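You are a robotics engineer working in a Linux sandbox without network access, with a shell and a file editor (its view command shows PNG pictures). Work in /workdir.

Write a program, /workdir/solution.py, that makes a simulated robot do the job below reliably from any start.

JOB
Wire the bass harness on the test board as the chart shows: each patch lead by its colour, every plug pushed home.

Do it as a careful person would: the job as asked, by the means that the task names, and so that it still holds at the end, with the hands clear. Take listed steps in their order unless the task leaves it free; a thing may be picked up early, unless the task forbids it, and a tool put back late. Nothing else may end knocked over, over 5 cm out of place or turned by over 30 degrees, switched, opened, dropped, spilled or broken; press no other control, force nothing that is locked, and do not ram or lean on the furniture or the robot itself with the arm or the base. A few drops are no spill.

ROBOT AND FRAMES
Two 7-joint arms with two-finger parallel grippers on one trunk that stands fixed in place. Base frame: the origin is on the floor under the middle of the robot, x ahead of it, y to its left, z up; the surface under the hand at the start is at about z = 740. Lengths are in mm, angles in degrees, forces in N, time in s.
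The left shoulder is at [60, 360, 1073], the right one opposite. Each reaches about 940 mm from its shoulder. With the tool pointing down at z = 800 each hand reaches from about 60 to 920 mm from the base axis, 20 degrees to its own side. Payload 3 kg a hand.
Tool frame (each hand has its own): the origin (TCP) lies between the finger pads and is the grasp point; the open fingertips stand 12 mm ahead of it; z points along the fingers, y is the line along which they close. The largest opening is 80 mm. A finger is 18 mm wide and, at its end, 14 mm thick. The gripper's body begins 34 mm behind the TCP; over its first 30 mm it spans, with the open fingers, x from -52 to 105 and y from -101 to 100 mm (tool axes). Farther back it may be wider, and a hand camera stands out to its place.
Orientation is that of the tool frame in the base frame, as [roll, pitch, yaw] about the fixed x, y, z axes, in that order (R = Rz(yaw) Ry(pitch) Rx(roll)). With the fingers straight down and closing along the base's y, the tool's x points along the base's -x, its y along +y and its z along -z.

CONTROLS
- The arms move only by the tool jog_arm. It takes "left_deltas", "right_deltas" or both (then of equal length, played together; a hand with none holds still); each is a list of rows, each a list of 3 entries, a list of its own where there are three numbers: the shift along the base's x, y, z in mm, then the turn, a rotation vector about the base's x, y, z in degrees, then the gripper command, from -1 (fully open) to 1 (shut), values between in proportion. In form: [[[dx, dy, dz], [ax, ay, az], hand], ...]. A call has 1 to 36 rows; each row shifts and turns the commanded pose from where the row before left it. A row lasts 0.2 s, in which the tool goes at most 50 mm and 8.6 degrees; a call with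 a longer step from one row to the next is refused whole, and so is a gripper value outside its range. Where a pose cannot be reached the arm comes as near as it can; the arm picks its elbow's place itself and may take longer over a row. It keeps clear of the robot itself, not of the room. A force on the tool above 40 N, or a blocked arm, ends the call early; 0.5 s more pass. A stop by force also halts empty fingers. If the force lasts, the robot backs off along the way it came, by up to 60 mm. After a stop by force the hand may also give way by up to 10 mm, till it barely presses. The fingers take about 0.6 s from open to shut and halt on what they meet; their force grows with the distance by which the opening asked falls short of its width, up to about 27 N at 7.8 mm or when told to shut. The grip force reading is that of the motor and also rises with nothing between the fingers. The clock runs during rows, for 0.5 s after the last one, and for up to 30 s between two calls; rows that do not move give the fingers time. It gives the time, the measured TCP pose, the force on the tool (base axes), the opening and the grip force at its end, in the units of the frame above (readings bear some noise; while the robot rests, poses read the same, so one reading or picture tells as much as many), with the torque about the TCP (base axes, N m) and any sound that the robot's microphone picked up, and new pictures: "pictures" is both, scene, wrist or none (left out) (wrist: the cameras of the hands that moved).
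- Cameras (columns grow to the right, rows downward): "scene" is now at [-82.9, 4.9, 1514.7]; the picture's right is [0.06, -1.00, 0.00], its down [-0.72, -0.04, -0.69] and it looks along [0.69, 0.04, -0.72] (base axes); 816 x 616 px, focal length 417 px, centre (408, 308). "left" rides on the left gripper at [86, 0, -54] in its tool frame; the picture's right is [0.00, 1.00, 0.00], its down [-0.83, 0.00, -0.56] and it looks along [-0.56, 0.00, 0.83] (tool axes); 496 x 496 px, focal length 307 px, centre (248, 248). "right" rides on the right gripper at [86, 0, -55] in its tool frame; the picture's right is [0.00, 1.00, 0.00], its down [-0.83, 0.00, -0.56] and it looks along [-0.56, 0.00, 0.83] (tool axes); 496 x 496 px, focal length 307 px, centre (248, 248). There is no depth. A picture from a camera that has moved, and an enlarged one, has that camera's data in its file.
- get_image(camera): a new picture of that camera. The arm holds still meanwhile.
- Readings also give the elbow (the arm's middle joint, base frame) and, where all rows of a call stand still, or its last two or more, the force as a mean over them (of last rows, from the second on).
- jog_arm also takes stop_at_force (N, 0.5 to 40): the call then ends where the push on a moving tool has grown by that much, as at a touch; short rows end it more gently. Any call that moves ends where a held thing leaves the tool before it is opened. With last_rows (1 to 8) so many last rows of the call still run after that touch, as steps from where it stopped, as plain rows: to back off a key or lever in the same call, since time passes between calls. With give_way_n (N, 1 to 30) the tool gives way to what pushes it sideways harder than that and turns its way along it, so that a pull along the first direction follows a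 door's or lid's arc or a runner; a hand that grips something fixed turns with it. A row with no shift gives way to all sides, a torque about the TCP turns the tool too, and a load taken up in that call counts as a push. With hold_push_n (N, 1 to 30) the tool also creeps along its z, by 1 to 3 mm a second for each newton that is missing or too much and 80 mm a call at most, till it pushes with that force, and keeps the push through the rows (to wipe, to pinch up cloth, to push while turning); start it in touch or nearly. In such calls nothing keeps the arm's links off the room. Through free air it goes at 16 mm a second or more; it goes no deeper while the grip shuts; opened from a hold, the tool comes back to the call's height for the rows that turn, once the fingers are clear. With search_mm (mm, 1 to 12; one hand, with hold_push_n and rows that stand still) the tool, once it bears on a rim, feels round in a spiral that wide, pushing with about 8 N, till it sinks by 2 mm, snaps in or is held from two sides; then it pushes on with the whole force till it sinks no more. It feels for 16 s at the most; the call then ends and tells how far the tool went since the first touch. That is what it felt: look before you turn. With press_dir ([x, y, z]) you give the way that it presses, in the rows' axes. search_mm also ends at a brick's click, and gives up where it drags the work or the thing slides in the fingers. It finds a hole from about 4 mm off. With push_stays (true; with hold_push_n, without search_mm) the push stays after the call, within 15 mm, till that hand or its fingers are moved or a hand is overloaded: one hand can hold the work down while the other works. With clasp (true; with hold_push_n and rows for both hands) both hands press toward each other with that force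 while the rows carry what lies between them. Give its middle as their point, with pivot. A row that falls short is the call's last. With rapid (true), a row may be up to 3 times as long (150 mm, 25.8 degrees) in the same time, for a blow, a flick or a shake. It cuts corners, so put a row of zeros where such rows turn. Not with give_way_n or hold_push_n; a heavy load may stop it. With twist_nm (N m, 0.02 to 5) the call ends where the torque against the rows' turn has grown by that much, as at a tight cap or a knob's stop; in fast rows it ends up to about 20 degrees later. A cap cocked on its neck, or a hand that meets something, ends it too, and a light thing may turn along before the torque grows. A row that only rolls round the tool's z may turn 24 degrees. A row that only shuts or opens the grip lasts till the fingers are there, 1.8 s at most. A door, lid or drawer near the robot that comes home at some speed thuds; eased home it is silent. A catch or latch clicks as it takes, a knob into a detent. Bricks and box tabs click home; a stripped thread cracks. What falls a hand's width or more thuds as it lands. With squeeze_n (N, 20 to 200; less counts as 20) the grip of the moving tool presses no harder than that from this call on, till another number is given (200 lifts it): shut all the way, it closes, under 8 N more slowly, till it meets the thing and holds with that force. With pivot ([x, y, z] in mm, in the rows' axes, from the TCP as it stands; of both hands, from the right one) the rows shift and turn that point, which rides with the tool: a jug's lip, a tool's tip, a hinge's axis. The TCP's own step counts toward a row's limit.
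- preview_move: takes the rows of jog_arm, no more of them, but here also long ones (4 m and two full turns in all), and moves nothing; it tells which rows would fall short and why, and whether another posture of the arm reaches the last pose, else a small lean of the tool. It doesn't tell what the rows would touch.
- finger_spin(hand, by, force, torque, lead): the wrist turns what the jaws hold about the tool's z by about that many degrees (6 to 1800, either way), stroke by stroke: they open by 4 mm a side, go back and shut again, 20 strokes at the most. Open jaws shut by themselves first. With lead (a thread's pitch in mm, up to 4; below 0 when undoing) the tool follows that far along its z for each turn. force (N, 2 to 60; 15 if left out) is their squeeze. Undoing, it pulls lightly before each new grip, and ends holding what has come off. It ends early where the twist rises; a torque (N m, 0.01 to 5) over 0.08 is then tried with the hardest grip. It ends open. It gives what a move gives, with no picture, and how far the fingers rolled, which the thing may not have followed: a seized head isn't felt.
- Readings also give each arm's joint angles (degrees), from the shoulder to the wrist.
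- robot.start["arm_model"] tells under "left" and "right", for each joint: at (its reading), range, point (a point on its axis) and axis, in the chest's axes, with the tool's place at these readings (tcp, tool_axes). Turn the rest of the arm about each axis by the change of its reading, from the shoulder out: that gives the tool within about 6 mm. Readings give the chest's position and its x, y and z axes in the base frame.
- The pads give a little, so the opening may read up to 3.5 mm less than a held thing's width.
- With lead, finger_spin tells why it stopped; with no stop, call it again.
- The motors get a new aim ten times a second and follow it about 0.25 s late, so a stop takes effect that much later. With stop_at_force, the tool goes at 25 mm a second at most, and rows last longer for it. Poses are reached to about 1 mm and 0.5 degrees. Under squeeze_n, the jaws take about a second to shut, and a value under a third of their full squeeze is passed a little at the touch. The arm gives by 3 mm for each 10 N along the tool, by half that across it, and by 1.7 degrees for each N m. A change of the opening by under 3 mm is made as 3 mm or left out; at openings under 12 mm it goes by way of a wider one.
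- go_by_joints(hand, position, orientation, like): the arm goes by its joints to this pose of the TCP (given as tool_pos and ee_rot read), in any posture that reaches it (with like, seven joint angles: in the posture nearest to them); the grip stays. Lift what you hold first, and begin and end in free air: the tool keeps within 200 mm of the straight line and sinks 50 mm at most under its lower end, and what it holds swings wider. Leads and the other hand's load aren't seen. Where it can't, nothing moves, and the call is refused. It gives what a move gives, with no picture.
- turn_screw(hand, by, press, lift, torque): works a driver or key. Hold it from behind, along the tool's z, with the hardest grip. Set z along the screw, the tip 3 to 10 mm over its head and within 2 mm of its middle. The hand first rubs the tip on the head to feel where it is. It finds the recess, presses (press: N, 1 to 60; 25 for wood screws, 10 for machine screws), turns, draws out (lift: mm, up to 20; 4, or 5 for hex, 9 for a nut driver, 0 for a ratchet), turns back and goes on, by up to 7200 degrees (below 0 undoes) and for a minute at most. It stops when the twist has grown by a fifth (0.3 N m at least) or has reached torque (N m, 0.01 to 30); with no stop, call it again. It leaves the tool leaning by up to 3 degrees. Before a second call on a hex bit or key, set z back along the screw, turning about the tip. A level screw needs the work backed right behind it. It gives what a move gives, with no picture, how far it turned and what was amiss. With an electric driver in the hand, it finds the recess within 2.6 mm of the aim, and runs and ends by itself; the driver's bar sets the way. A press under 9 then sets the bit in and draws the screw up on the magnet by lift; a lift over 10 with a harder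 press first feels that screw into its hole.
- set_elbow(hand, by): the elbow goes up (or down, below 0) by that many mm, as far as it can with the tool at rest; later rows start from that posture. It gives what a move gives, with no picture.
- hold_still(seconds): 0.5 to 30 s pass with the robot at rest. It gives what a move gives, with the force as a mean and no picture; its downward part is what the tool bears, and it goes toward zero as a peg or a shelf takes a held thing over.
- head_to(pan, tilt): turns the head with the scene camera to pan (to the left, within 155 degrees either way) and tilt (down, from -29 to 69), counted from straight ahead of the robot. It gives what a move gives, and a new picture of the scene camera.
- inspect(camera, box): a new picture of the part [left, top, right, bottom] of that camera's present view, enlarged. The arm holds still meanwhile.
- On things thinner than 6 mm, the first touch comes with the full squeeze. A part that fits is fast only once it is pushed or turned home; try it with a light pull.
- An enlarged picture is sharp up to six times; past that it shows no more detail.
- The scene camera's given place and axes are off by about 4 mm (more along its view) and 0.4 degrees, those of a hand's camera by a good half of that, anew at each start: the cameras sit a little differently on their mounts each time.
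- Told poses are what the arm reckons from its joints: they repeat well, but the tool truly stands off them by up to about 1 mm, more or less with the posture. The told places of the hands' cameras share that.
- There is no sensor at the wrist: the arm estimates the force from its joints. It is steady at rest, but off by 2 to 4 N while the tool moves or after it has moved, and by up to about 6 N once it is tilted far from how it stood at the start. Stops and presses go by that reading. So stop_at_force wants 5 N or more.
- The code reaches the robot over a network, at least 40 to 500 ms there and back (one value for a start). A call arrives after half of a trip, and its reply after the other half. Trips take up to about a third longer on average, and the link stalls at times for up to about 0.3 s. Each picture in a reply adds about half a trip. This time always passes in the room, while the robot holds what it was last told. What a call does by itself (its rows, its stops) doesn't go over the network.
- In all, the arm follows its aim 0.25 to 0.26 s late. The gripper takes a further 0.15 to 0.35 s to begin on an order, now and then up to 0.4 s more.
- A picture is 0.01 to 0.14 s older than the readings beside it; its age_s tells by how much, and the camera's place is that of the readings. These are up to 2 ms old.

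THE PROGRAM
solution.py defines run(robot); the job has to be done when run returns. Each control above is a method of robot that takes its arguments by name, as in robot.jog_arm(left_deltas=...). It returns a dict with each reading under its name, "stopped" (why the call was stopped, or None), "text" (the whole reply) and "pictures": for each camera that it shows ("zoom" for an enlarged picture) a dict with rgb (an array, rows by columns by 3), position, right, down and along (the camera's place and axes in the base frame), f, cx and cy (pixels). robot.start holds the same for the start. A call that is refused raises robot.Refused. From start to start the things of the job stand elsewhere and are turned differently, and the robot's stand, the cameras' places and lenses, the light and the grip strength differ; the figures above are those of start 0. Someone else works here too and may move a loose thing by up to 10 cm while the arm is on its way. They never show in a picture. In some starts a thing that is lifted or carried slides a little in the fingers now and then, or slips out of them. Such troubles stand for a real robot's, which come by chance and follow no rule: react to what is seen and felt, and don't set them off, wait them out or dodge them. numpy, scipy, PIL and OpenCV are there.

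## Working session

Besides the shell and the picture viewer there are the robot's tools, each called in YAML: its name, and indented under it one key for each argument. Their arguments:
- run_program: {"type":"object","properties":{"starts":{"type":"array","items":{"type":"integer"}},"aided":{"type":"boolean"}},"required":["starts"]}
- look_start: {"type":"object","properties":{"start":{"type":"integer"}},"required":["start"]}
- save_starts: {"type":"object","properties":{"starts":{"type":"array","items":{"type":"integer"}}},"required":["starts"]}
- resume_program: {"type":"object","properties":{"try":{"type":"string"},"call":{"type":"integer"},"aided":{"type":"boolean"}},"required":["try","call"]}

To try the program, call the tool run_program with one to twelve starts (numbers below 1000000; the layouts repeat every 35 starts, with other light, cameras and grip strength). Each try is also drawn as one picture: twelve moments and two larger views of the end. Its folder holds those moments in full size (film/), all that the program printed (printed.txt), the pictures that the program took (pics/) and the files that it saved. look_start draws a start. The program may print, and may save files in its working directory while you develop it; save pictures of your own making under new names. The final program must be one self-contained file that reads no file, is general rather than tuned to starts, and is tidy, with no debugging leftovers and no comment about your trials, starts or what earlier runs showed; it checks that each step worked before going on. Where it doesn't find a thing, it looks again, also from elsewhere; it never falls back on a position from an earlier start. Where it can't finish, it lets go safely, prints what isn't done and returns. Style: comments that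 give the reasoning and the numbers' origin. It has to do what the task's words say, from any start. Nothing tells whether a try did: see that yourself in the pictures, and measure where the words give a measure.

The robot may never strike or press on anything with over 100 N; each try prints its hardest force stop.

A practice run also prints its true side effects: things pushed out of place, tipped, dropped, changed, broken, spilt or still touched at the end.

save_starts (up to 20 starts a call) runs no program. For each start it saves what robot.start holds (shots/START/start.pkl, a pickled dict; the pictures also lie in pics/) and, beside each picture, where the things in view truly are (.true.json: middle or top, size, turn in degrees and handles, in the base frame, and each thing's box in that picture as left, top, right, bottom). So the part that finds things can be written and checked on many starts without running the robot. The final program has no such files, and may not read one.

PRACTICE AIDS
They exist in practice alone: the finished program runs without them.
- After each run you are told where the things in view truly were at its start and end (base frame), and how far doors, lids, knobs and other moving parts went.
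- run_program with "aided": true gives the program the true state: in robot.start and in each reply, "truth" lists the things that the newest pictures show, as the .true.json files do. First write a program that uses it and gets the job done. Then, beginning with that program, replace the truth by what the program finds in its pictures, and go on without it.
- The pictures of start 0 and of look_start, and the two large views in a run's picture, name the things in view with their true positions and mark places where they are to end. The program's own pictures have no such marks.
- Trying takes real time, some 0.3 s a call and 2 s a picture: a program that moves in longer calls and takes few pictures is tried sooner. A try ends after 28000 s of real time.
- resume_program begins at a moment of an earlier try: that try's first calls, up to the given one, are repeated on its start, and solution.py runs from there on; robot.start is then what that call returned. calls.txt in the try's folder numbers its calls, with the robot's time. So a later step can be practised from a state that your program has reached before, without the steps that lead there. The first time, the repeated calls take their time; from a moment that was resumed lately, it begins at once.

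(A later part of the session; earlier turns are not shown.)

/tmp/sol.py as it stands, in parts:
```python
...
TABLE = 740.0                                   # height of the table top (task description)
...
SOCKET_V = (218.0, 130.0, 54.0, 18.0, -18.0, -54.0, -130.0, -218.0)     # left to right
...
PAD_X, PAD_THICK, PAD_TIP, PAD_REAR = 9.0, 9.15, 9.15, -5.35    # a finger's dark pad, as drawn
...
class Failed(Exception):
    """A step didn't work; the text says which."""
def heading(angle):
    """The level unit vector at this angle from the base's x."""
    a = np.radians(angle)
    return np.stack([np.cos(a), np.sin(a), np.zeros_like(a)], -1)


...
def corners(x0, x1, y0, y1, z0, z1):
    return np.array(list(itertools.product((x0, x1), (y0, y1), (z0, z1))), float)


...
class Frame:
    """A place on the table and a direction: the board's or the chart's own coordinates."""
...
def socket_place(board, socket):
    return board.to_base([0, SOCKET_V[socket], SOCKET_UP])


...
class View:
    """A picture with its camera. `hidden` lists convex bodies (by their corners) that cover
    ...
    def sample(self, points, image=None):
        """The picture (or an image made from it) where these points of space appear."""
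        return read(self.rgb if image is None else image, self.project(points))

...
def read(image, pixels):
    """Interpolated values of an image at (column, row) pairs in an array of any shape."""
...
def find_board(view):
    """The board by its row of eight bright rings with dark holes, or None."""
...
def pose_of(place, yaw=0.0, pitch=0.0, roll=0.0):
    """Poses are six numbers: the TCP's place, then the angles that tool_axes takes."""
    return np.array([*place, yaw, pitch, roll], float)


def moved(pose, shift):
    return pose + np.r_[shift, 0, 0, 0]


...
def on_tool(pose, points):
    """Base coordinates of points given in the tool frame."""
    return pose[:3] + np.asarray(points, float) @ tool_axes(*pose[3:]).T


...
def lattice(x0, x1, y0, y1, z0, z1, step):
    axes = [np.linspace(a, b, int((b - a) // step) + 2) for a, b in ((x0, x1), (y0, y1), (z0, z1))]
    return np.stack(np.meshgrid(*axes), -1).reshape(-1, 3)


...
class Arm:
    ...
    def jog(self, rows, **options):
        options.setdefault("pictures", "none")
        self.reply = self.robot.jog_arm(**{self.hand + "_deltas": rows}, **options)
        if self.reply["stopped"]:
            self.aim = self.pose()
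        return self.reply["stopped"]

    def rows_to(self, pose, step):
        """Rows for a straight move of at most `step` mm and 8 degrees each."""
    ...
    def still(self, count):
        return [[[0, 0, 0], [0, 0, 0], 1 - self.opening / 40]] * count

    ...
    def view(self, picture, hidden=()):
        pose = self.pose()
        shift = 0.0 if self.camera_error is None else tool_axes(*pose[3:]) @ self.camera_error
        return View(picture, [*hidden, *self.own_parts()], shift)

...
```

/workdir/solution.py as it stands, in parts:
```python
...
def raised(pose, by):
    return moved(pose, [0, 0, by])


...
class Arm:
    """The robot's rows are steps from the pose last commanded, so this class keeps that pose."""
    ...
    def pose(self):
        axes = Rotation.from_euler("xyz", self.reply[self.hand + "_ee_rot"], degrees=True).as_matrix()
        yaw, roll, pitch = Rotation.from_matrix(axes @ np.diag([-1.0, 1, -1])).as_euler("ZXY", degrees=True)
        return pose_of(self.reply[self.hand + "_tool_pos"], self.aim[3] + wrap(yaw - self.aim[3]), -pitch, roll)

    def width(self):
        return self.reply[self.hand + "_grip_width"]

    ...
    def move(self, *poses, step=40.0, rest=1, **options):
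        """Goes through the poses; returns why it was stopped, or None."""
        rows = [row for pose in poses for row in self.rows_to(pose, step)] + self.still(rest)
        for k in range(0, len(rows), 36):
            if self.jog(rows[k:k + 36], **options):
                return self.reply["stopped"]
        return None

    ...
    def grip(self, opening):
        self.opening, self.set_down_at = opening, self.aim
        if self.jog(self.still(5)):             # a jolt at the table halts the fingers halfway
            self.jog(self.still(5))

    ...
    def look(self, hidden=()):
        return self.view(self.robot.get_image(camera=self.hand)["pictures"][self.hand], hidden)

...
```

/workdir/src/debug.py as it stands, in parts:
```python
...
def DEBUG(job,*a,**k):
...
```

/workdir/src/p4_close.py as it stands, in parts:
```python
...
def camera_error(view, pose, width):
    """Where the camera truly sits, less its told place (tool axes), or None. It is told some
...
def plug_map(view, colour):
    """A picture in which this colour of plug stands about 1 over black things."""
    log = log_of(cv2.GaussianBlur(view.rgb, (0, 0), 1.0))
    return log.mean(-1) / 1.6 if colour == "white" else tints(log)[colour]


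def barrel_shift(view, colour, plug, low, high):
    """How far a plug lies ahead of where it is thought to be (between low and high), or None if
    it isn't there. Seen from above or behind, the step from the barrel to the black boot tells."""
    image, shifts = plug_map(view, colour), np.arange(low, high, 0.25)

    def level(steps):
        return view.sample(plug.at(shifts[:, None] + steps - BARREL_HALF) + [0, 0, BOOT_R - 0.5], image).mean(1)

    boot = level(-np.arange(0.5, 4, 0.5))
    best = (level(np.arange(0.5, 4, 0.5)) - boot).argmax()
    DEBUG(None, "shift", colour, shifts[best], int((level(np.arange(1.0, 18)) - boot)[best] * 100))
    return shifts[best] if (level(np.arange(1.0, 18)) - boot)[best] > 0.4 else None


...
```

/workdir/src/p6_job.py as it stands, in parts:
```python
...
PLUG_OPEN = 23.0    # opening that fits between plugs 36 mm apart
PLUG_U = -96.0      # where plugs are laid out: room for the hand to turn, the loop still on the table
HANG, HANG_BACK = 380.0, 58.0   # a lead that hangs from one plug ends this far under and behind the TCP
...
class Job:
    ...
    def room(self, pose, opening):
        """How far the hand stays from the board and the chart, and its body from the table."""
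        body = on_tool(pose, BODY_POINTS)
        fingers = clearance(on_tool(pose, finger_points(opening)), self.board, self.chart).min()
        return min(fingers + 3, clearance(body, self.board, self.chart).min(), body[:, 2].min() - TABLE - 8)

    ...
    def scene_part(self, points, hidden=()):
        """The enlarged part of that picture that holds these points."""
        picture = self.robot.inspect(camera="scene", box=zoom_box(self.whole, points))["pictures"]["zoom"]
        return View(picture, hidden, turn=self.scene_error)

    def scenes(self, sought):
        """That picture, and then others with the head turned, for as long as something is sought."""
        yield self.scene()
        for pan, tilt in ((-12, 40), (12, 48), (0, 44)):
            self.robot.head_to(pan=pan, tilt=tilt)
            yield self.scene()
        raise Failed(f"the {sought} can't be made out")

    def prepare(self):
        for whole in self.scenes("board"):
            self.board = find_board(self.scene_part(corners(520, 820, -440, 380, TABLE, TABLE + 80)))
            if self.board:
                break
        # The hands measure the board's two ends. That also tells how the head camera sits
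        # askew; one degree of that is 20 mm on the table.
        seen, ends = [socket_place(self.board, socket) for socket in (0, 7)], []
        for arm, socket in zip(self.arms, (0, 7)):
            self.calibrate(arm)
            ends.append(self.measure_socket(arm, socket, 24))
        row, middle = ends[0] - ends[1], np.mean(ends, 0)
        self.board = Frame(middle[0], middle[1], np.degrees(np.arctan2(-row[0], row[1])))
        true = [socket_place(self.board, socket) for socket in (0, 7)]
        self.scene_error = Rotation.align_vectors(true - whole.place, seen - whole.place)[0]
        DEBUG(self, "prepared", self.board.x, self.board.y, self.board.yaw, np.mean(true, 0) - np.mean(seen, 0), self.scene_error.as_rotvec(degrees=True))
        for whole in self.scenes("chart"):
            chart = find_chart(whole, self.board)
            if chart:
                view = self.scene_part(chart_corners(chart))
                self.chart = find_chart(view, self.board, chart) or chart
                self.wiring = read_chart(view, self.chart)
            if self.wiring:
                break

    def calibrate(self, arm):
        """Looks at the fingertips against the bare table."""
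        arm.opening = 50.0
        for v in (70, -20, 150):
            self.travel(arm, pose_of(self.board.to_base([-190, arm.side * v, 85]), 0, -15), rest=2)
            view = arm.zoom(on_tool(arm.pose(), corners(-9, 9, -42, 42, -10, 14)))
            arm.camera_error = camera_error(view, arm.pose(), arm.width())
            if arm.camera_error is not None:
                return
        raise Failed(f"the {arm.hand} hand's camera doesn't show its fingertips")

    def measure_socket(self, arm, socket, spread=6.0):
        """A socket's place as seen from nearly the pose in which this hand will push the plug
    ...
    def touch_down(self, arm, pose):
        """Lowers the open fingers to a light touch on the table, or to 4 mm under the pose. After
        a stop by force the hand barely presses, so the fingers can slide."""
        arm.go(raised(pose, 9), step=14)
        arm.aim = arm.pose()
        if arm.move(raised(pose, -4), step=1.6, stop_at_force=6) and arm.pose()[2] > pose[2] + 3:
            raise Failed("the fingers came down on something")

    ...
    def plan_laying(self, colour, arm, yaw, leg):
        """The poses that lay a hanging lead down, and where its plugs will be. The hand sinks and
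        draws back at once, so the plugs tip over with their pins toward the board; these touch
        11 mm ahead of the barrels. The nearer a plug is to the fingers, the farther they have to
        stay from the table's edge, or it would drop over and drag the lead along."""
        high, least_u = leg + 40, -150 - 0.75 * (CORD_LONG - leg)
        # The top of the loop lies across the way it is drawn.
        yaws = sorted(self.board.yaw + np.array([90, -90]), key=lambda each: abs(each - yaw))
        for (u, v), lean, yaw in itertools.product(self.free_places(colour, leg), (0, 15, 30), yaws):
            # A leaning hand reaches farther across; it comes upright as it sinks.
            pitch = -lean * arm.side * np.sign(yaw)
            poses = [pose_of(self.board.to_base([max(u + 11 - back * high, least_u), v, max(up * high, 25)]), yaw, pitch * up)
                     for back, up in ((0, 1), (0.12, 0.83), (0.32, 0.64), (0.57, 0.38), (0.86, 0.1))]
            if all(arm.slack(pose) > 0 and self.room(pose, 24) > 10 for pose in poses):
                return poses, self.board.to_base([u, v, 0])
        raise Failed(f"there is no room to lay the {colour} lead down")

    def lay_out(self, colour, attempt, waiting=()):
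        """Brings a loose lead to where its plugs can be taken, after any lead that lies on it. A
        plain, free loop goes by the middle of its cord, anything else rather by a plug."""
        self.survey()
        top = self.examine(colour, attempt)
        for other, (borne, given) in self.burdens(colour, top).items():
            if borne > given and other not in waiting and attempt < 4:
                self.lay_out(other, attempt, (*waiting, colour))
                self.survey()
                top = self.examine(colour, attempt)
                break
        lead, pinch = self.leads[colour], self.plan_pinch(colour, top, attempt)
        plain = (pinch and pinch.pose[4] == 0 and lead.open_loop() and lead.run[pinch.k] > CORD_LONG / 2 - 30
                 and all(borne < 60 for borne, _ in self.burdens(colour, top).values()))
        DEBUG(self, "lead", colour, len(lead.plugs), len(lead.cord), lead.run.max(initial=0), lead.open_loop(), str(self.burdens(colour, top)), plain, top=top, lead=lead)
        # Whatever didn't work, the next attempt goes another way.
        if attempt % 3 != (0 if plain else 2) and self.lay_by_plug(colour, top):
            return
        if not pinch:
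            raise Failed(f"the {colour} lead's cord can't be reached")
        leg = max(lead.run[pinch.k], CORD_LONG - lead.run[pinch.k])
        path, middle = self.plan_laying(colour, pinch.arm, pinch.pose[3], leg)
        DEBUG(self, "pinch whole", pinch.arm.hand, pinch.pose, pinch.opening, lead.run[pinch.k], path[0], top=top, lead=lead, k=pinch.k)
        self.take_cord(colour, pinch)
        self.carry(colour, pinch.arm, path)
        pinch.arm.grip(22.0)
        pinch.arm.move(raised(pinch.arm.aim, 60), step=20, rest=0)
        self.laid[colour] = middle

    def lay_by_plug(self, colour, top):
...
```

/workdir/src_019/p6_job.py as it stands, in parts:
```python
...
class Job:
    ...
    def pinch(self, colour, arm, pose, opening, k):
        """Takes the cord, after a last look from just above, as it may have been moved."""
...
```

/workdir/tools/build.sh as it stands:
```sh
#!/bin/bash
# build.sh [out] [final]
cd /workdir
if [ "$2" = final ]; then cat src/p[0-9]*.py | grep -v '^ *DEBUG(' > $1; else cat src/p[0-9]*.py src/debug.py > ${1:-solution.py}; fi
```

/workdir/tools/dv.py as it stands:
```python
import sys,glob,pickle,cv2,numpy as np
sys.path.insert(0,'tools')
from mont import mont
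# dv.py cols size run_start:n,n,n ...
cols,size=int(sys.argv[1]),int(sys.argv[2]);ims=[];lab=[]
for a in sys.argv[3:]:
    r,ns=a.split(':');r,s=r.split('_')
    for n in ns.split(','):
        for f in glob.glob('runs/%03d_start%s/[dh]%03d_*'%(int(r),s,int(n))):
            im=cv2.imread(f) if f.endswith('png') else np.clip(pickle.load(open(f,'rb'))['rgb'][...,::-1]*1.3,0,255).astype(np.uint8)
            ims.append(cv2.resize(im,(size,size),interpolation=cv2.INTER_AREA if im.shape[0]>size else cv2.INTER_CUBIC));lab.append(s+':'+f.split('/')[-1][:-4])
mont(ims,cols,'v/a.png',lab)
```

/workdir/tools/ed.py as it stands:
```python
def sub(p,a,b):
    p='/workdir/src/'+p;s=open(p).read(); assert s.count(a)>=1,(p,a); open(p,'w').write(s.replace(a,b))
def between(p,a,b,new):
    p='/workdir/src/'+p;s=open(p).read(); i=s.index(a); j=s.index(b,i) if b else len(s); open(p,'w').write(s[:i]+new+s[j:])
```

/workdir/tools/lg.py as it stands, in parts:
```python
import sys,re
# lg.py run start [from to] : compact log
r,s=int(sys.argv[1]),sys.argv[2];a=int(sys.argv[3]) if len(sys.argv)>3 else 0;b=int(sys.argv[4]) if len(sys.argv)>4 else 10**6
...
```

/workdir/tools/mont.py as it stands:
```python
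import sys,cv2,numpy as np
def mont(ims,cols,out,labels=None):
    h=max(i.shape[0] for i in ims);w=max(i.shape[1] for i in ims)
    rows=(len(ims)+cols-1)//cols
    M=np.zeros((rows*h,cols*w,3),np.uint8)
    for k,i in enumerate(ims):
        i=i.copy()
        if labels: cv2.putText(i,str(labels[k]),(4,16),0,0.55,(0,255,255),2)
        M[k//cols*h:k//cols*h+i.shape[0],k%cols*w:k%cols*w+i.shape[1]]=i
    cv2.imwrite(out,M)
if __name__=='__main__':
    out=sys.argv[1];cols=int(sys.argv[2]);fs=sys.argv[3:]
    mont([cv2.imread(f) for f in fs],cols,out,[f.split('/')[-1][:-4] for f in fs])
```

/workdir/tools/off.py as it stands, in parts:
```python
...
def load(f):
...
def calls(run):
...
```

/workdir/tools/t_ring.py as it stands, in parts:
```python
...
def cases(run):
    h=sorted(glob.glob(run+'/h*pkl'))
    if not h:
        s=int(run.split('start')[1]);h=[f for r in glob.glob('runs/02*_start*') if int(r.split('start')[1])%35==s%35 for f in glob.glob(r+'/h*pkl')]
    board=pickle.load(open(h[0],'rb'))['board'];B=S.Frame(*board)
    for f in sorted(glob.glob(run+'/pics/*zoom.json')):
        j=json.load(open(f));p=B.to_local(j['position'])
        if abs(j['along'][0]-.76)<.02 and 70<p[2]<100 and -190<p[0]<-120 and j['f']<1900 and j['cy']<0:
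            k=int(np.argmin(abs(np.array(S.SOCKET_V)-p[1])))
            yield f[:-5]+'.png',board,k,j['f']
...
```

```bash
cd /workdir; python3 - <<'E'
import sys; sys.path.insert(0,'tools')
from ed import sub
sub('../tools/t_ring.py',"glob.glob('runs/02*_start*')","glob.glob('runs/0[12]*_start*')[::-1]")
sub('../tools/t_ring.py',"    board=pickle.load(open(h[0],'rb'))['board'];B","    h=[x for x in h if 'board' in pickle.load(open(x,'rb'))]\n    if not h: print('skip',run);return\n    board=pickle.load(open(h[0],'rb'))['board'];B")
E
python3 tools/t_ring.py
```

```text
6 349 bad [] rms [0.15 0.01 0.04] max [0.6  0.02 0.14] t 0.02619976847082974
24 669 bad [('runs/023_start73/pics/139_zoom.png', array([ 0.80459011,  0.01860465, -0.20723442])), ('runs/024_start139/pics/319_zoom.png', array([-1.0797332 , -0.03121672,  0.2510093 ])), ('runs/024_start139/pics/319_zoom.png', array([-1.07761299, -0.03188294,  0.24692965]))] rms [0.2  0.01 0.05] max [1.08 0.03 0.25] t 0.24717721703875759
['runs/023_start99/pics/149_zoom.png']
```

```bash
cd /workdir; grep -B1 -A1 -H "stop None\|stop [0-9]* [0-9]* .*40" runs/024_*/log.txt | cut -c10-230 | head -70
```

```text
start105/log.txt-30 t253 pinch whole right [498.5, -252.4, 752.0, 87.8, 0.0, 0.0] 22.0 166.4 [607.8, -0.9, 953.6, 90.1, 0.0, 0.0]
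start105/log.txt:31    stop 6 10 8 (right hand): the force on the tool passed its limit at 40  N (the readings are from after the stop); the commanded pos
start105/log.txt-32 t268 pinched 1.7 [-0.4, 0.7, 0.1, 0.1, -0.0, 0.1]

start108/log.txt-3 t40 pinch whole left [386.1, 357.4, 752.0, 80.8, 0.0, 0.0] 22.0 162.7 [506.7, 70.3, 957.3, -90.1, -0.0, 0.0]
start108/log.txt:4    stop 6 10 9 (left hand): the force on the tool passed its limit at 40  N (the readings are from after the stop); the commanded pose
start108/log.txt-5 t55 pinched 2.5 [0.2, -0.0, 0.3, -0.0, -0.1, 0.0]

start108/log.txt-8 t90 hover 127
start108/log.txt:9    stop 6 10 8 (left hand): the force on the tool passed its limit at 40  N (the readings are from after the stop); the commanded pose
start108/log.txt-10 t96 shut 10.3

start108/log.txt-62 t417 hover 100
start108/log.txt:63    stop 6 9 8 (right hand): the force on the tool passed its limit at 40  N (the readings are from after the stop); the commanded pos
start108/log.txt-64 t422 shut 10.3

start117/log.txt-74 t465 hover 109
start117/log.txt:75    stop 6 9 7 (right hand): the force on the tool passed its limit at 40  N (the readings are from after the stop); the commanded pos
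start117/log.txt-76 t471 shut 10.3

start123/log.txt-7 t64 pinch whole left [721.0, 237.3, 755.0, 69.2, 0.0, 0.0] 22.0 171.0 [657.5, -254.3, 951.0, -90.1, 30.0, 0.0]
start123/log.txt:8    stop None 5 1 (left hand): the force on the tool passed its limit at 40  N (the readings are from after the stop); the commanded pose
start123/log.txt-9 t79 pinched 2.0 [0.8, 0.3, -2.1, -0.0, -0.1, 0.1]

start132/log.txt-28 t193 pinch whole right [537.5, -358.7, 752.0, 61.2, 0.0, 0.0] 22.0 164.2 [558.4, -149.2, 955.8, 90.0, 0.0, 0.0]
start132/log.txt:29    stop 6 9 7 (right hand): the force on the tool passed its limit at 40  N (the readings are from after the stop); the commanded pos
start132/log.txt-30 t204 pinched 2.0 [0.3, 0.9, 0.8, -0.1, 0.1, -0.1]

start134/log.txt-89 t538 pinch whole left [552.3, 409.5, 752.0, 71.5, 0.0, 0.0] 22.0 167.4 [607.4, -40.4, 952.6, -89.7, -0.0, 0.0]
start134/log.txt:90    stop 6 10 8 (left hand): the force on the tool passed its limit at 40  N (the readings are from after the stop); the commanded pose
start134/log.txt-91 t551 pinched 2.4 [0.1, 0.5, 0.1, -0.0, -0.2, 0.0]

start136/log.txt-46 t323 hover 113
start136/log.txt:47    stop 6 9 7 (left hand): the force on the tool passed its limit at 40  N (the readings are from after the stop); the commanded pose
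start136/log.txt-48 t328 shut 10.2

start136/log.txt-55 t363 hover 100
start136/log.txt:56    stop 6 9 7 (right hand): the force on the tool passed its limit at 40  N (the readings are from after the stop); the commanded pos
start136/log.txt-57 t369 shut 9.9

start139/log.txt-8 t120 pinch whole left [739.2, 306.1, 752.0, -117.9, 0.0, 0.0] 22.0 154.8 [632.7, 120.5, 965.2, -90.0, -0.0, 0.0]
start139/log.txt:9    stop None 5 1 (left hand): the force on the tool passed its limit at 40  N (the readings are from after the stop); the commanded pose
start139/log.txt-10 t135 pinched 2.2 [1.1, -0.9, -0.1, 0.2, -0.0, 0.0]
```

```bash
cd /workdir; grep -B6 -A3 -h "TROUBLE" runs/024_start134/log.txt runs/024_start124/log.txt | cut -c1-200
```

```text
36    stop 6 10 10 (right hand): the force on the tool changed by as much as  was asked; the commanded pose now lies on the row's line, a
37 t230 shut 10.4
38 t232 hang 15.0 130.0 right
39    resync [577.7, -315.1, 1165.0, -12.0, 22.9, 0.1] [-0.1, 0.1, -2.7, 0.0, 0.0, 0.0] [1.1, 0.6, -0.3] [24.7, -19.6, -16.6, 131.9, -18.1, 46.5, 30.0]
40    fit [-0.4, 1.1, 2.6, -0.0] 0.8
41 t263 held [7.3, -0.0, -8.1] -0.4 10.7
42 t263 TROUBLE the white plug sits badly in the fingers
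43 t280 check [1, 3]
44    shift white -12.0 -9
45    shift white -3.0 -4
--
53 t345 pinched 2.4 [2.8, 0.9, -2.3, 0.3, 0.0, 0.3]
54 t383 plugs blue
55 t401 lead blue 2 458 166.1 False {'green': (np.float64(0.0), np.float64(0.0))} False
56 t401 no grip None 0 False 9.6 False
57 t401 no grip None 12 False 9.6 True
58 t401 pinch whole left [798.1, 212.8, 897.0, -48.2, 0.0, 0.0] 22.0 121.9 [754.3, 279.9, 998.1, -90.0, -0.0, 0.0]
59 t407 TROUBLE the blue cord isn't where it was
60 t428 lead blue 2 201 164.9 True {'green': (np.float64(0.0), np.float64(0.0))} False
61 t428 pinch whole left [572.9, 297.0, 791.0, 37.0, 0.0, 0.0] 22.0 138.6 [682.9, -140.0, 981.4, -90.0, 15.0, 0.0]
62 t441 pinched 2.4 [0.3, -0.3, -3.6, 0.1, -0.1, 0.1]
```

```bash
cd /workdir; python3 tools/lg.py 24 124 46 75 | cut -c1-200; python3 tools/dv.py 4 450 24_124:48,49,50,51,52,54,55,58,60,61,63
```

```text
46 t306 push 3 OK
47 t329 lead blue 2 113 166 False {'green': (np.float64(0.0) np.float64(0.0))} False
48 t329 no grip None 0 False 0 False
49 t329 no grip None 0 False 0 False
50 t329 no grip None 0 False 0 True
51 t329 no grip None 0 False 0 True
52 t329 pinch whole left [782 189 821 -109 32 0] 13 161 [657 -140 958 -90 -0 0]
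53 t345 pinched 2.4 [2.8 0.9 -2.3 0.3 0 0.3]
54 t383 plugs blue
55 t401 lead blue 2 458 166 False {'green': (np.float64(0.0) np.float64(0.0))} False
56 t401 no grip None 0 False 9.6 False
57 t401 no grip None 12 False 9.6 True
58 t401 pinch whole left [798 212 897 -48 0 0] 22 121 [754 279 998 -90 -0 0]
59 t407 TROUBLE the blue cord isn't where it was
60 t428 lead blue 2 201 164 True {'green': (np.float64(0.0) np.float64(0.0))} False
61 t428 pinch whole left [572 297 791 37 0 0] 22 138 [682 -140 981 -90 15 0]
62 t441 pinched 2.4 [0.3 -0.3 -3.6 0.1 -0.1 0.1]
63 t475 plugs blue [-82 -71 16 11] [-120 -121 -8 11]
64 t475 grip 6 right 0 15 23 0 25 230 False
65 t481 hover 101
67 t488 shut 10
69 t493 held [0.2 0.2 -6.7] -6.3 10
71 t502 push 6 OK
72 t511 plugs blue [-56 -83 68 11]
73 t511 no grip 4 0 False 0 False
74 t530 shut 10
75 t534 unplugged 6 10 True
```

View /workdir/v/a.png

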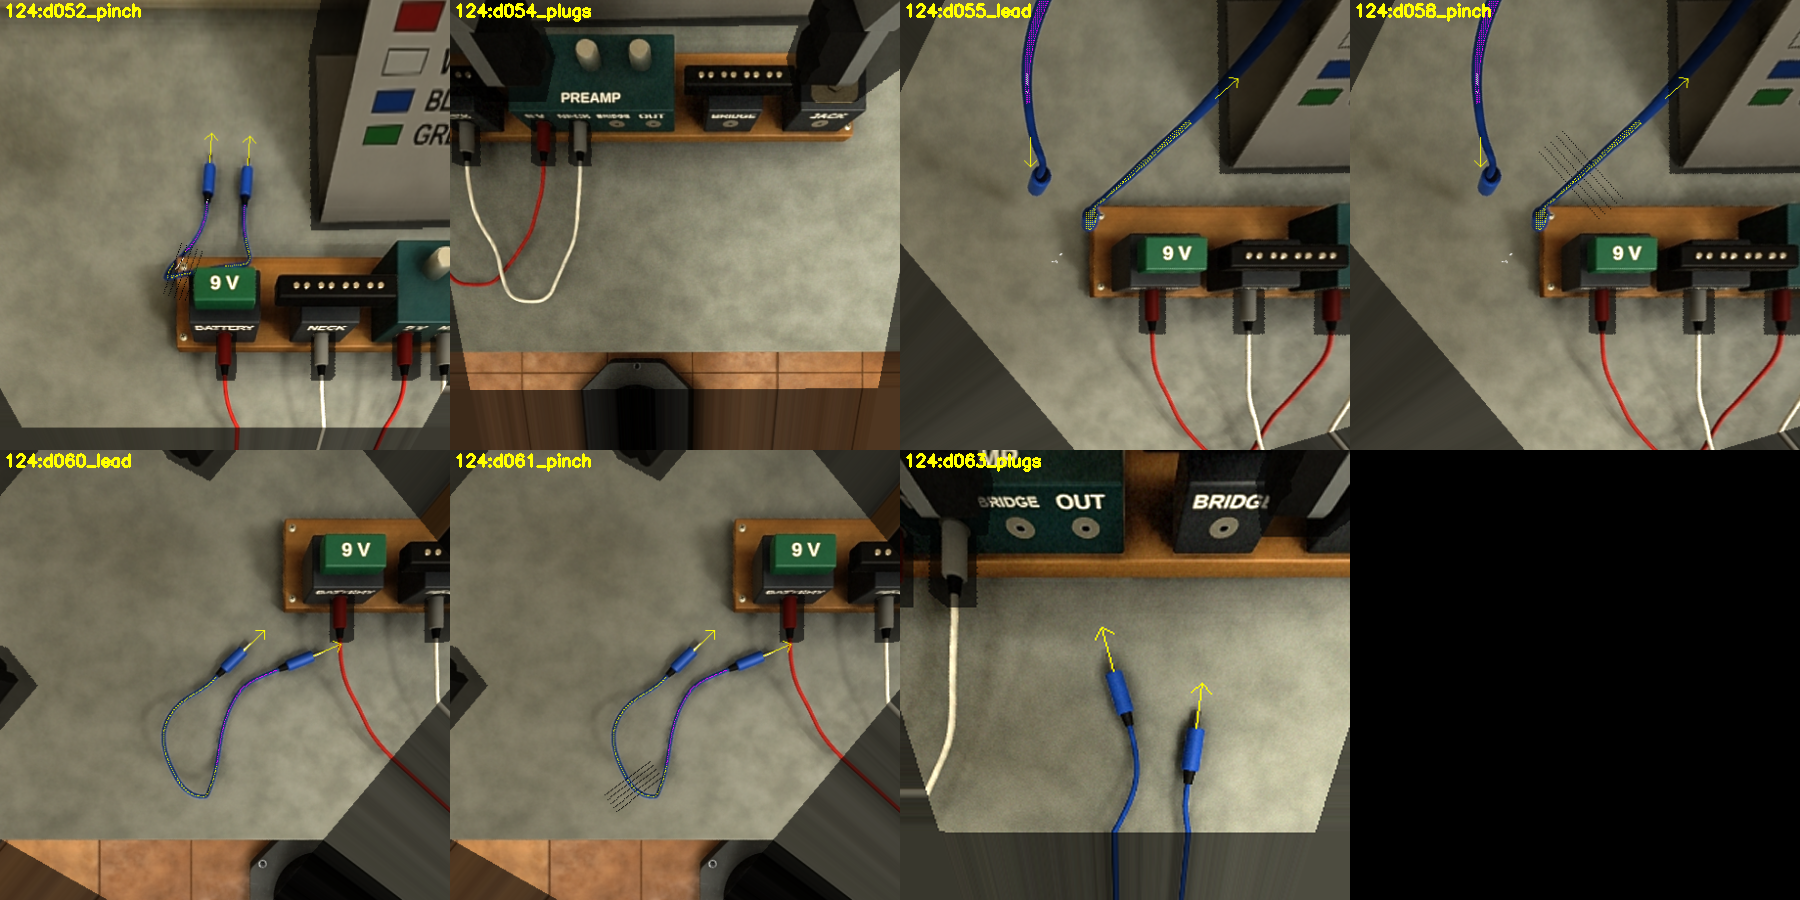

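```bash
cd /workdir; cat > tools/pt.py <<'E'
# pt.py RUN_START t0 t1 cols size : pictures taken between robot times
import sys,glob,cv2
sys.path.insert(0,'tools');from mont import mont
r,s=sys.argv[1].split('_');run='runs/%03d_start%s'%(int(r),s)
ts=[float(l.split()[1]) for l in open(run+'/calls.txt') if l.split()[3] in('get_image','inspect','head_to')]
fs=sorted((int(f.split('/')[-1].split('_')[0]),f) for f in glob.glob(run+'/pics/*.png') if not f.split('/')[-1].startswith('000'))
sel=[(t,f) for t,(n,f) in zip(ts,fs) if float(sys.argv[2])<=t<=float(sys.argv[3])]
z=int(sys.argv[5]);ims=[cv2.imread(f) for t,f in sel];ims=[cv2.resize(i,(z,z*i.shape[0]//i.shape[1])) for i in ims]
mont(ims,int(sys.argv[4]),'v/a.png',['%.0f %s'%(t,f.split('/')[-1][:-4]) for t,f in sel])
E
python3 tools/pt.py 24_124 330 412 4 496; ls runs/024_start124/film
```

```text
00_0s.png
01_34s.png
02_77s.png
03_103s.png
04_155s.png
05_210s.png
06_299s.png
07_388s.png
08_516s.png
09_579s.png
10_664s.png
11_780s.png
```

View /workdir/v/a.png

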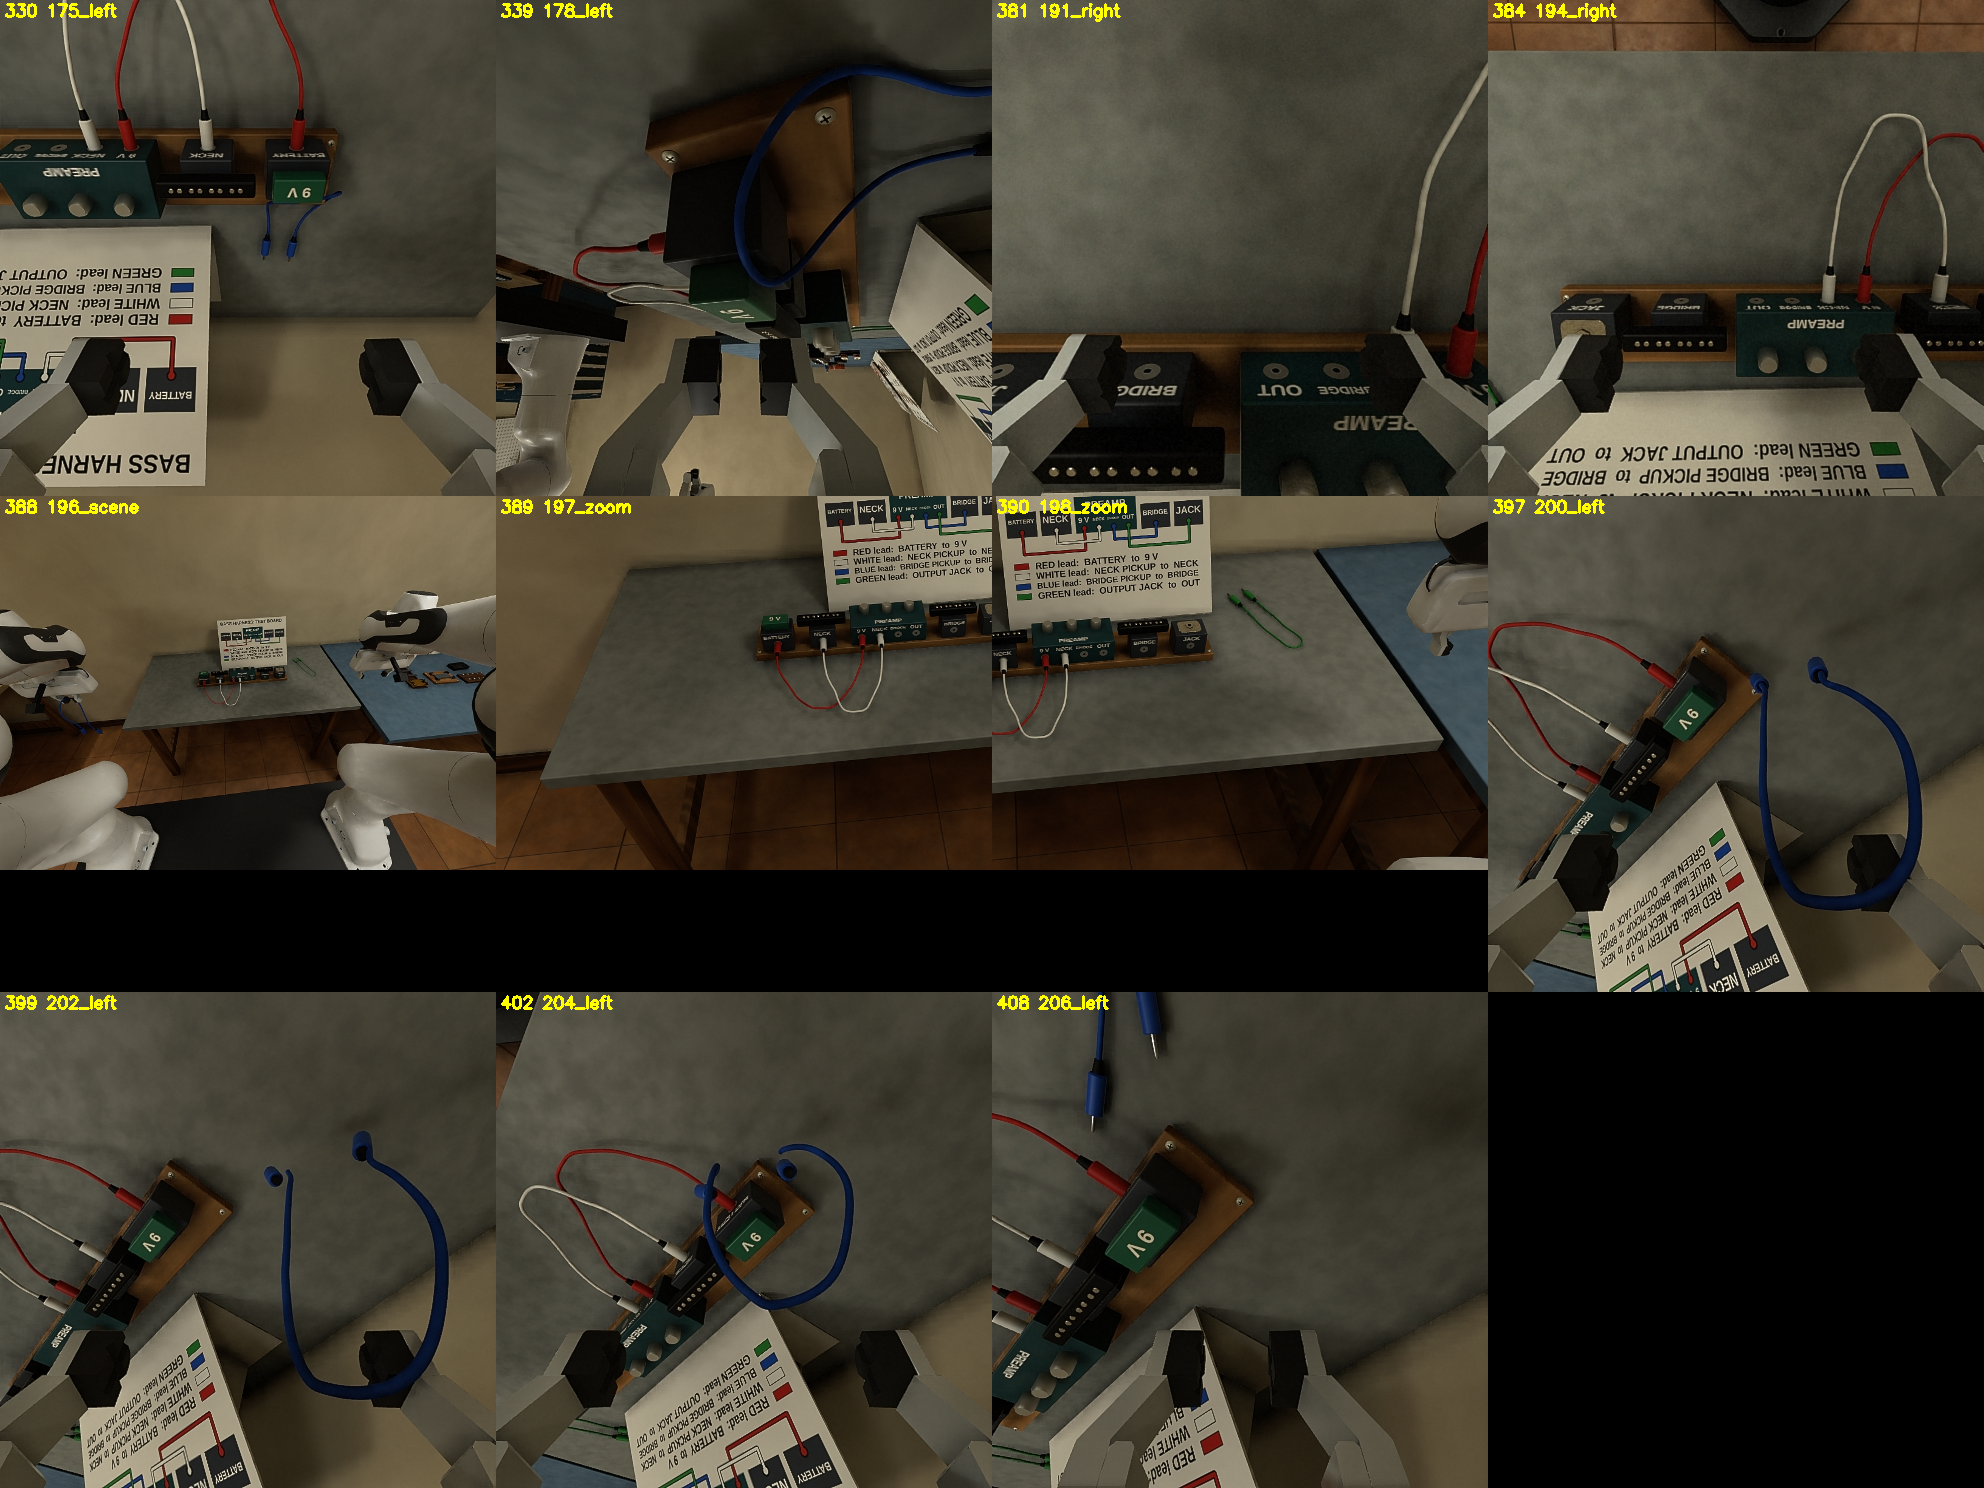

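```bash
cd /workdir; awk '$2>338 && $2<382' runs/024_start124/calls.txt; cat > tools/exp.sh <<'E'
#!/bin/bash
# exp.sh file : solution.py = program parts + this experiment's run()
cd /workdir; tools/build.sh; cat $1 >> solution.py
E
chmod +x tools/exp.sh; cat > /tmp/e1.py <<'E'


def run(robot):
    arm = Arm(robot, "left")
    arm.opening = 0.0
    print(arm.pose(), arm.width())
    arm.look()
    arm.grip(70.0)
    arm.look()
    arm.move(raised(arm.aim, 60), step=20, rest=1)
    arm.look()
    arm.move(raised(arm.aim, 160), step=20, rest=3)
    arm.look()
    robot.get_image(camera="scene")
E
tools/exp.sh /tmp/e1.py
```

```text
145 339.1 s jog_arm
146 339.4 s get_image
147 340.9 s jog_arm
148 343.5 s jog_arm
149 345.7 s jog_arm
150 353.6 s jog_arm
151 356.8 s jog_arm
152 361.9 s jog_arm
153 366.8 s jog_arm
154 369.0 s jog_arm
155 370.6 s jog_arm
156 375.7 s jog_arm
157 380.6 s jog_arm
158 380.9 s get_image
```

resume_program:
  try: "024_start124"
  call: 153

```text
start 124: the program ran to its end; ended at 377 s after 8 calls; force stops 0; side effects: none; picture: runs/025_start124/film.png
truly, at the start (base frame, mm): red patch lead middle [681.0, 298.0, 743.0]; red plug middle [772.0, 347.0, 746.0], turned -72.0 degrees; red plug middle [783.0, 311.0, 746.0], turned -72.0 degrees; white patch lead middle [577.0, -265.0, 743.0]; white plug middle [681.0, -243.0, 746.0], turned -89.0 degrees; white plug middle [682.0, -281.0, 746.0], turned -89.0 degrees; blue patch lead middle [825.0, 166.0, 770.0]; blue plug middle [915.0, 168.0, 746.0], turned -94.0 degrees; blue plug middle [913.0, 131.0, 746.0], turned -94.0 degrees; green patch lead middle [825.0, -479.0, 743.0]; green plug middle [915.0, -424.0, 746.0], turned -69.0 degrees; green plug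 middle [929.0, -459.0, 746.0], turned -69.0 degrees
truly, at the end (base frame, mm): red patch lead middle [637.0, 71.0, 767.0]; white patch lead middle [631.0, 9.0, 770.0]; blue patch lead middle [538.0, -122.0, 756.0]; blue plug middle [625.0, -109.0, 746.0], turned -94.0 degrees; blue plug middle [643.0, -128.0, 746.0], turned -103.0 degrees; green patch lead middle [825.0, -479.0, 743.0]; green plug middle [929.0, -459.0, 746.0], turned -69.0 degrees
[ 4.721e+02 -1.404e+02  7.646e+02 -9.000e+01 -0.000e+00  2.000e-01] 2.2
```

```bash
cd /workdir; ls runs/025_start124/pics; python3 tools/mont.py v/a.png 4 $(ls runs/025_start124/pics/*left.png | tail -4)
```

```text
189_left.json
189_left.png
191_left.json
191_left.png
193_left.json
193_left.png
195_left.json
195_left.png
196_scene.json
196_scene.png
```

View /workdir/v/a.png

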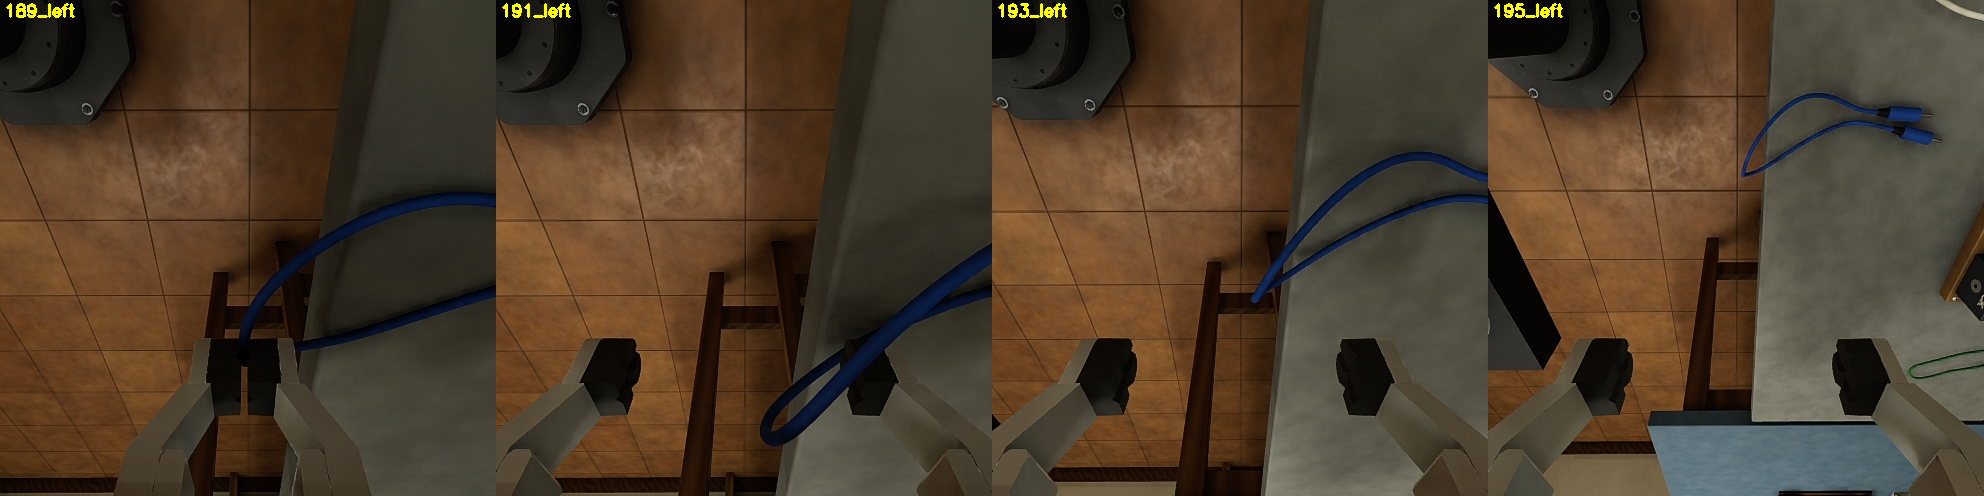

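```bash
cd /workdir; python3 - <<'E'
import sys; sys.path.insert(0,'tools')
from ed import sub,between
sub('p6_job.py',"""        pinch.arm.grip(22.0)
        pinch.arm.move(raised(pinch.arm.aim, 60), step=20, rest=0)
        self.laid[colour] = middle
""","""        self.release_cord(colour, pinch.arm)
        self.laid[colour] = middle

    def release_cord(self, colour, arm):
        \"\"\"A springy loop may rise round the finger that stands inside it, and catch behind the
        pad. So the fingers open wide and move on into the loop before they rise.\"\"\"
        low = arm.aim
        arm.grip(CORD_RELEASE)
        for forward in (15, 45, 75):
            inside = moved(low, forward * heading(self.board.yaw))
            arm.move(low, inside, raised(inside, 70), step=20)
            if not cord_on_pads(arm.look(), arm.pose(), arm.width(), colour):
                return
        raise Failed(f"the {colour} lead clings to the fingers")
""")
sub('p6_job.py',"PLUG_U = -96.0 ","CORD_RELEASE = 70.0     # opening that frees a laid cord\nPLUG_U = -96.0 ")
sub('p6_job.py',"self.room(pose, 24) > 10 for pose in poses","self.room(pose, CORD_RELEASE) > 10 for pose in poses")
sub('p4_close.py',"def barrel_shift(",'''def cord_on_pads(view, pose, width, colour):
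    """Whether a cord of this colour hangs before one of the black pads."""
    face = lattice(PAD_X, PAD_X, width / 2 + 2, width / 2 + PAD_THICK - 2, PAD_REAR + 1.5, PAD_TIP - 1.5, 1)
    shown = view.sample(on_tool(pose, np.vstack([face, face * [1, -1, 1]])), plug_map(view, colour))
    DEBUG(None, "pads", int(100 * (np.percentile(shown, 95) - np.median(shown))))
    return np.percentile(shown, 95) - np.median(shown) > 0.5


def barrel_shift(''')
between('p6_job.py','    def prepare(self):','        for whole in self.scenes("chart"):','''    def prepare(self):
        for whole in self.scenes("board"):
            self.board = find_board(self.scene_part(corners(520, 820, -440, 380, TABLE, TABLE + 80)))
            try:
                if self.board:
                    self.measure_board(whole.place)
                    break
            except Failed as trouble:
                print(f"Trying again: {trouble}.")
''')
sub('p6_job.py','    def calibrate(self, arm):','''    def measure_board(self, head):
        """The hands measure the board's two ends. That also tells how the head camera sits askew;
        one degree of that is 20 mm on the table."""
        self.sockets.clear()
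        seen, ends = [socket_place(self.board, socket) for socket in (0, 7)], []
        for arm, socket in zip(self.arms, (0, 7)):
            self.calibrate(arm)
            ends.append(self.measure_socket(arm, socket, 24))
        row, middle = ends[0] - ends[1], np.mean(ends, 0)
        if abs(np.linalg.norm(row) - np.ptp(SOCKET_V)) > 8:
            raise Failed("the board's ends don't fit together")
        self.board = Frame(middle[0], middle[1], np.degrees(np.arctan2(-row[0], row[1])))
        true = [socket_place(self.board, socket) for socket in (0, 7)]
        self.scene_error = Rotation.align_vectors(true - head, seen - head)[0]
        DEBUG(self, "prepared", self.board.x, self.board.y, self.board.yaw, np.mean(true, 0) - np.mean(seen, 0), self.scene_error.as_rotvec(degrees=True))

    def calibrate(self, arm):''')
sub('p6_job.py',"""        if arm.move(raised(pose, -4), step=1.6, stop_at_force=6) and arm.pose()[2] > pose[2] + 3:
""","""        rows = arm.rows_to(raised(pose, 3), 1.6) + arm.rows_to(raised(pose, -4), 0.7) + arm.still(1)
        if arm.jog(rows, stop_at_force=6) and arm.pose()[2] > pose[2] + 3:
""")
E
cat > /tmp/t.py <<'E'
exec(open('/workdir/tools/off.py').read())
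from scipy.spatial.transform import Rotation
for f,w in [('024_start124/pics/200_left',80),('024_start124/pics/202_left',80),('024_start124/pics/204_left',80),('025_start124/pics/191_left',70),('025_start124/pics/193_left',70),('025_start124/pics/195_left',70)]:
    j=load('runs/%s.png'%f);v=S.View(j)
    A=np.array([j['right'],j['down'],j['along']]);T=np.array([[0,1,0],[-.83,0,-.56],[-.56,0,.83]]);R=Rotation.align_vectors(A,T)[0].as_matrix()
    yaw,roll,p=Rotation.from_matrix(R@np.diag([-1.,1,-1])).as_euler('ZXY',degrees=True)
    pose=S.pose_of(np.array(j['position'])-R@[86,0,-54],yaw,-p,roll)
    e=S.camera_error(S.View(load('runs/025_start124/pics/195_left.png')),pose,70) if 0 else None
    face=S.lattice(9,9,w/2+2,w/2+7,-3.85,7.65,1);pts=S.on_tool(pose,np.vstack([face,face*[1,-1,1]]))
    print(f,[ (c,round(float(np.percentile(s:=v.sample(pts,S.plug_map(v,c)),95)-np.median(s)),2)) for c in S.COLOURS])
E
python3 /tmp/t.py
```

```text
024_start124/pics/200_left [('red', 0.02), ('white', 0.19), ('blue', 1.19), ('green', 0.03)]
024_start124/pics/202_left [('red', 0.02), ('white', 0.15), ('blue', 1.13), ('green', 0.03)]
024_start124/pics/204_left [('red', 0.03), ('white', 0.24), ('blue', 0.03), ('green', 0.03)]
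025_start124/pics/191_left [('red', 0.06), ('white', 0.35), ('blue', 1.34), ('green', 0.12)]
025_start124/pics/193_left [('red', 0.03), ('white', 0.31), ('blue', 0.11), ('green', 0.08)]
025_start124/pics/195_left [('red', 0.05), ('white', 0.23), ('blue', 0.06), ('green', 0.06)]
```

```bash
cd /workdir; tools/build.sh; python3 -c "import solution"
```

```text
(no output)
```

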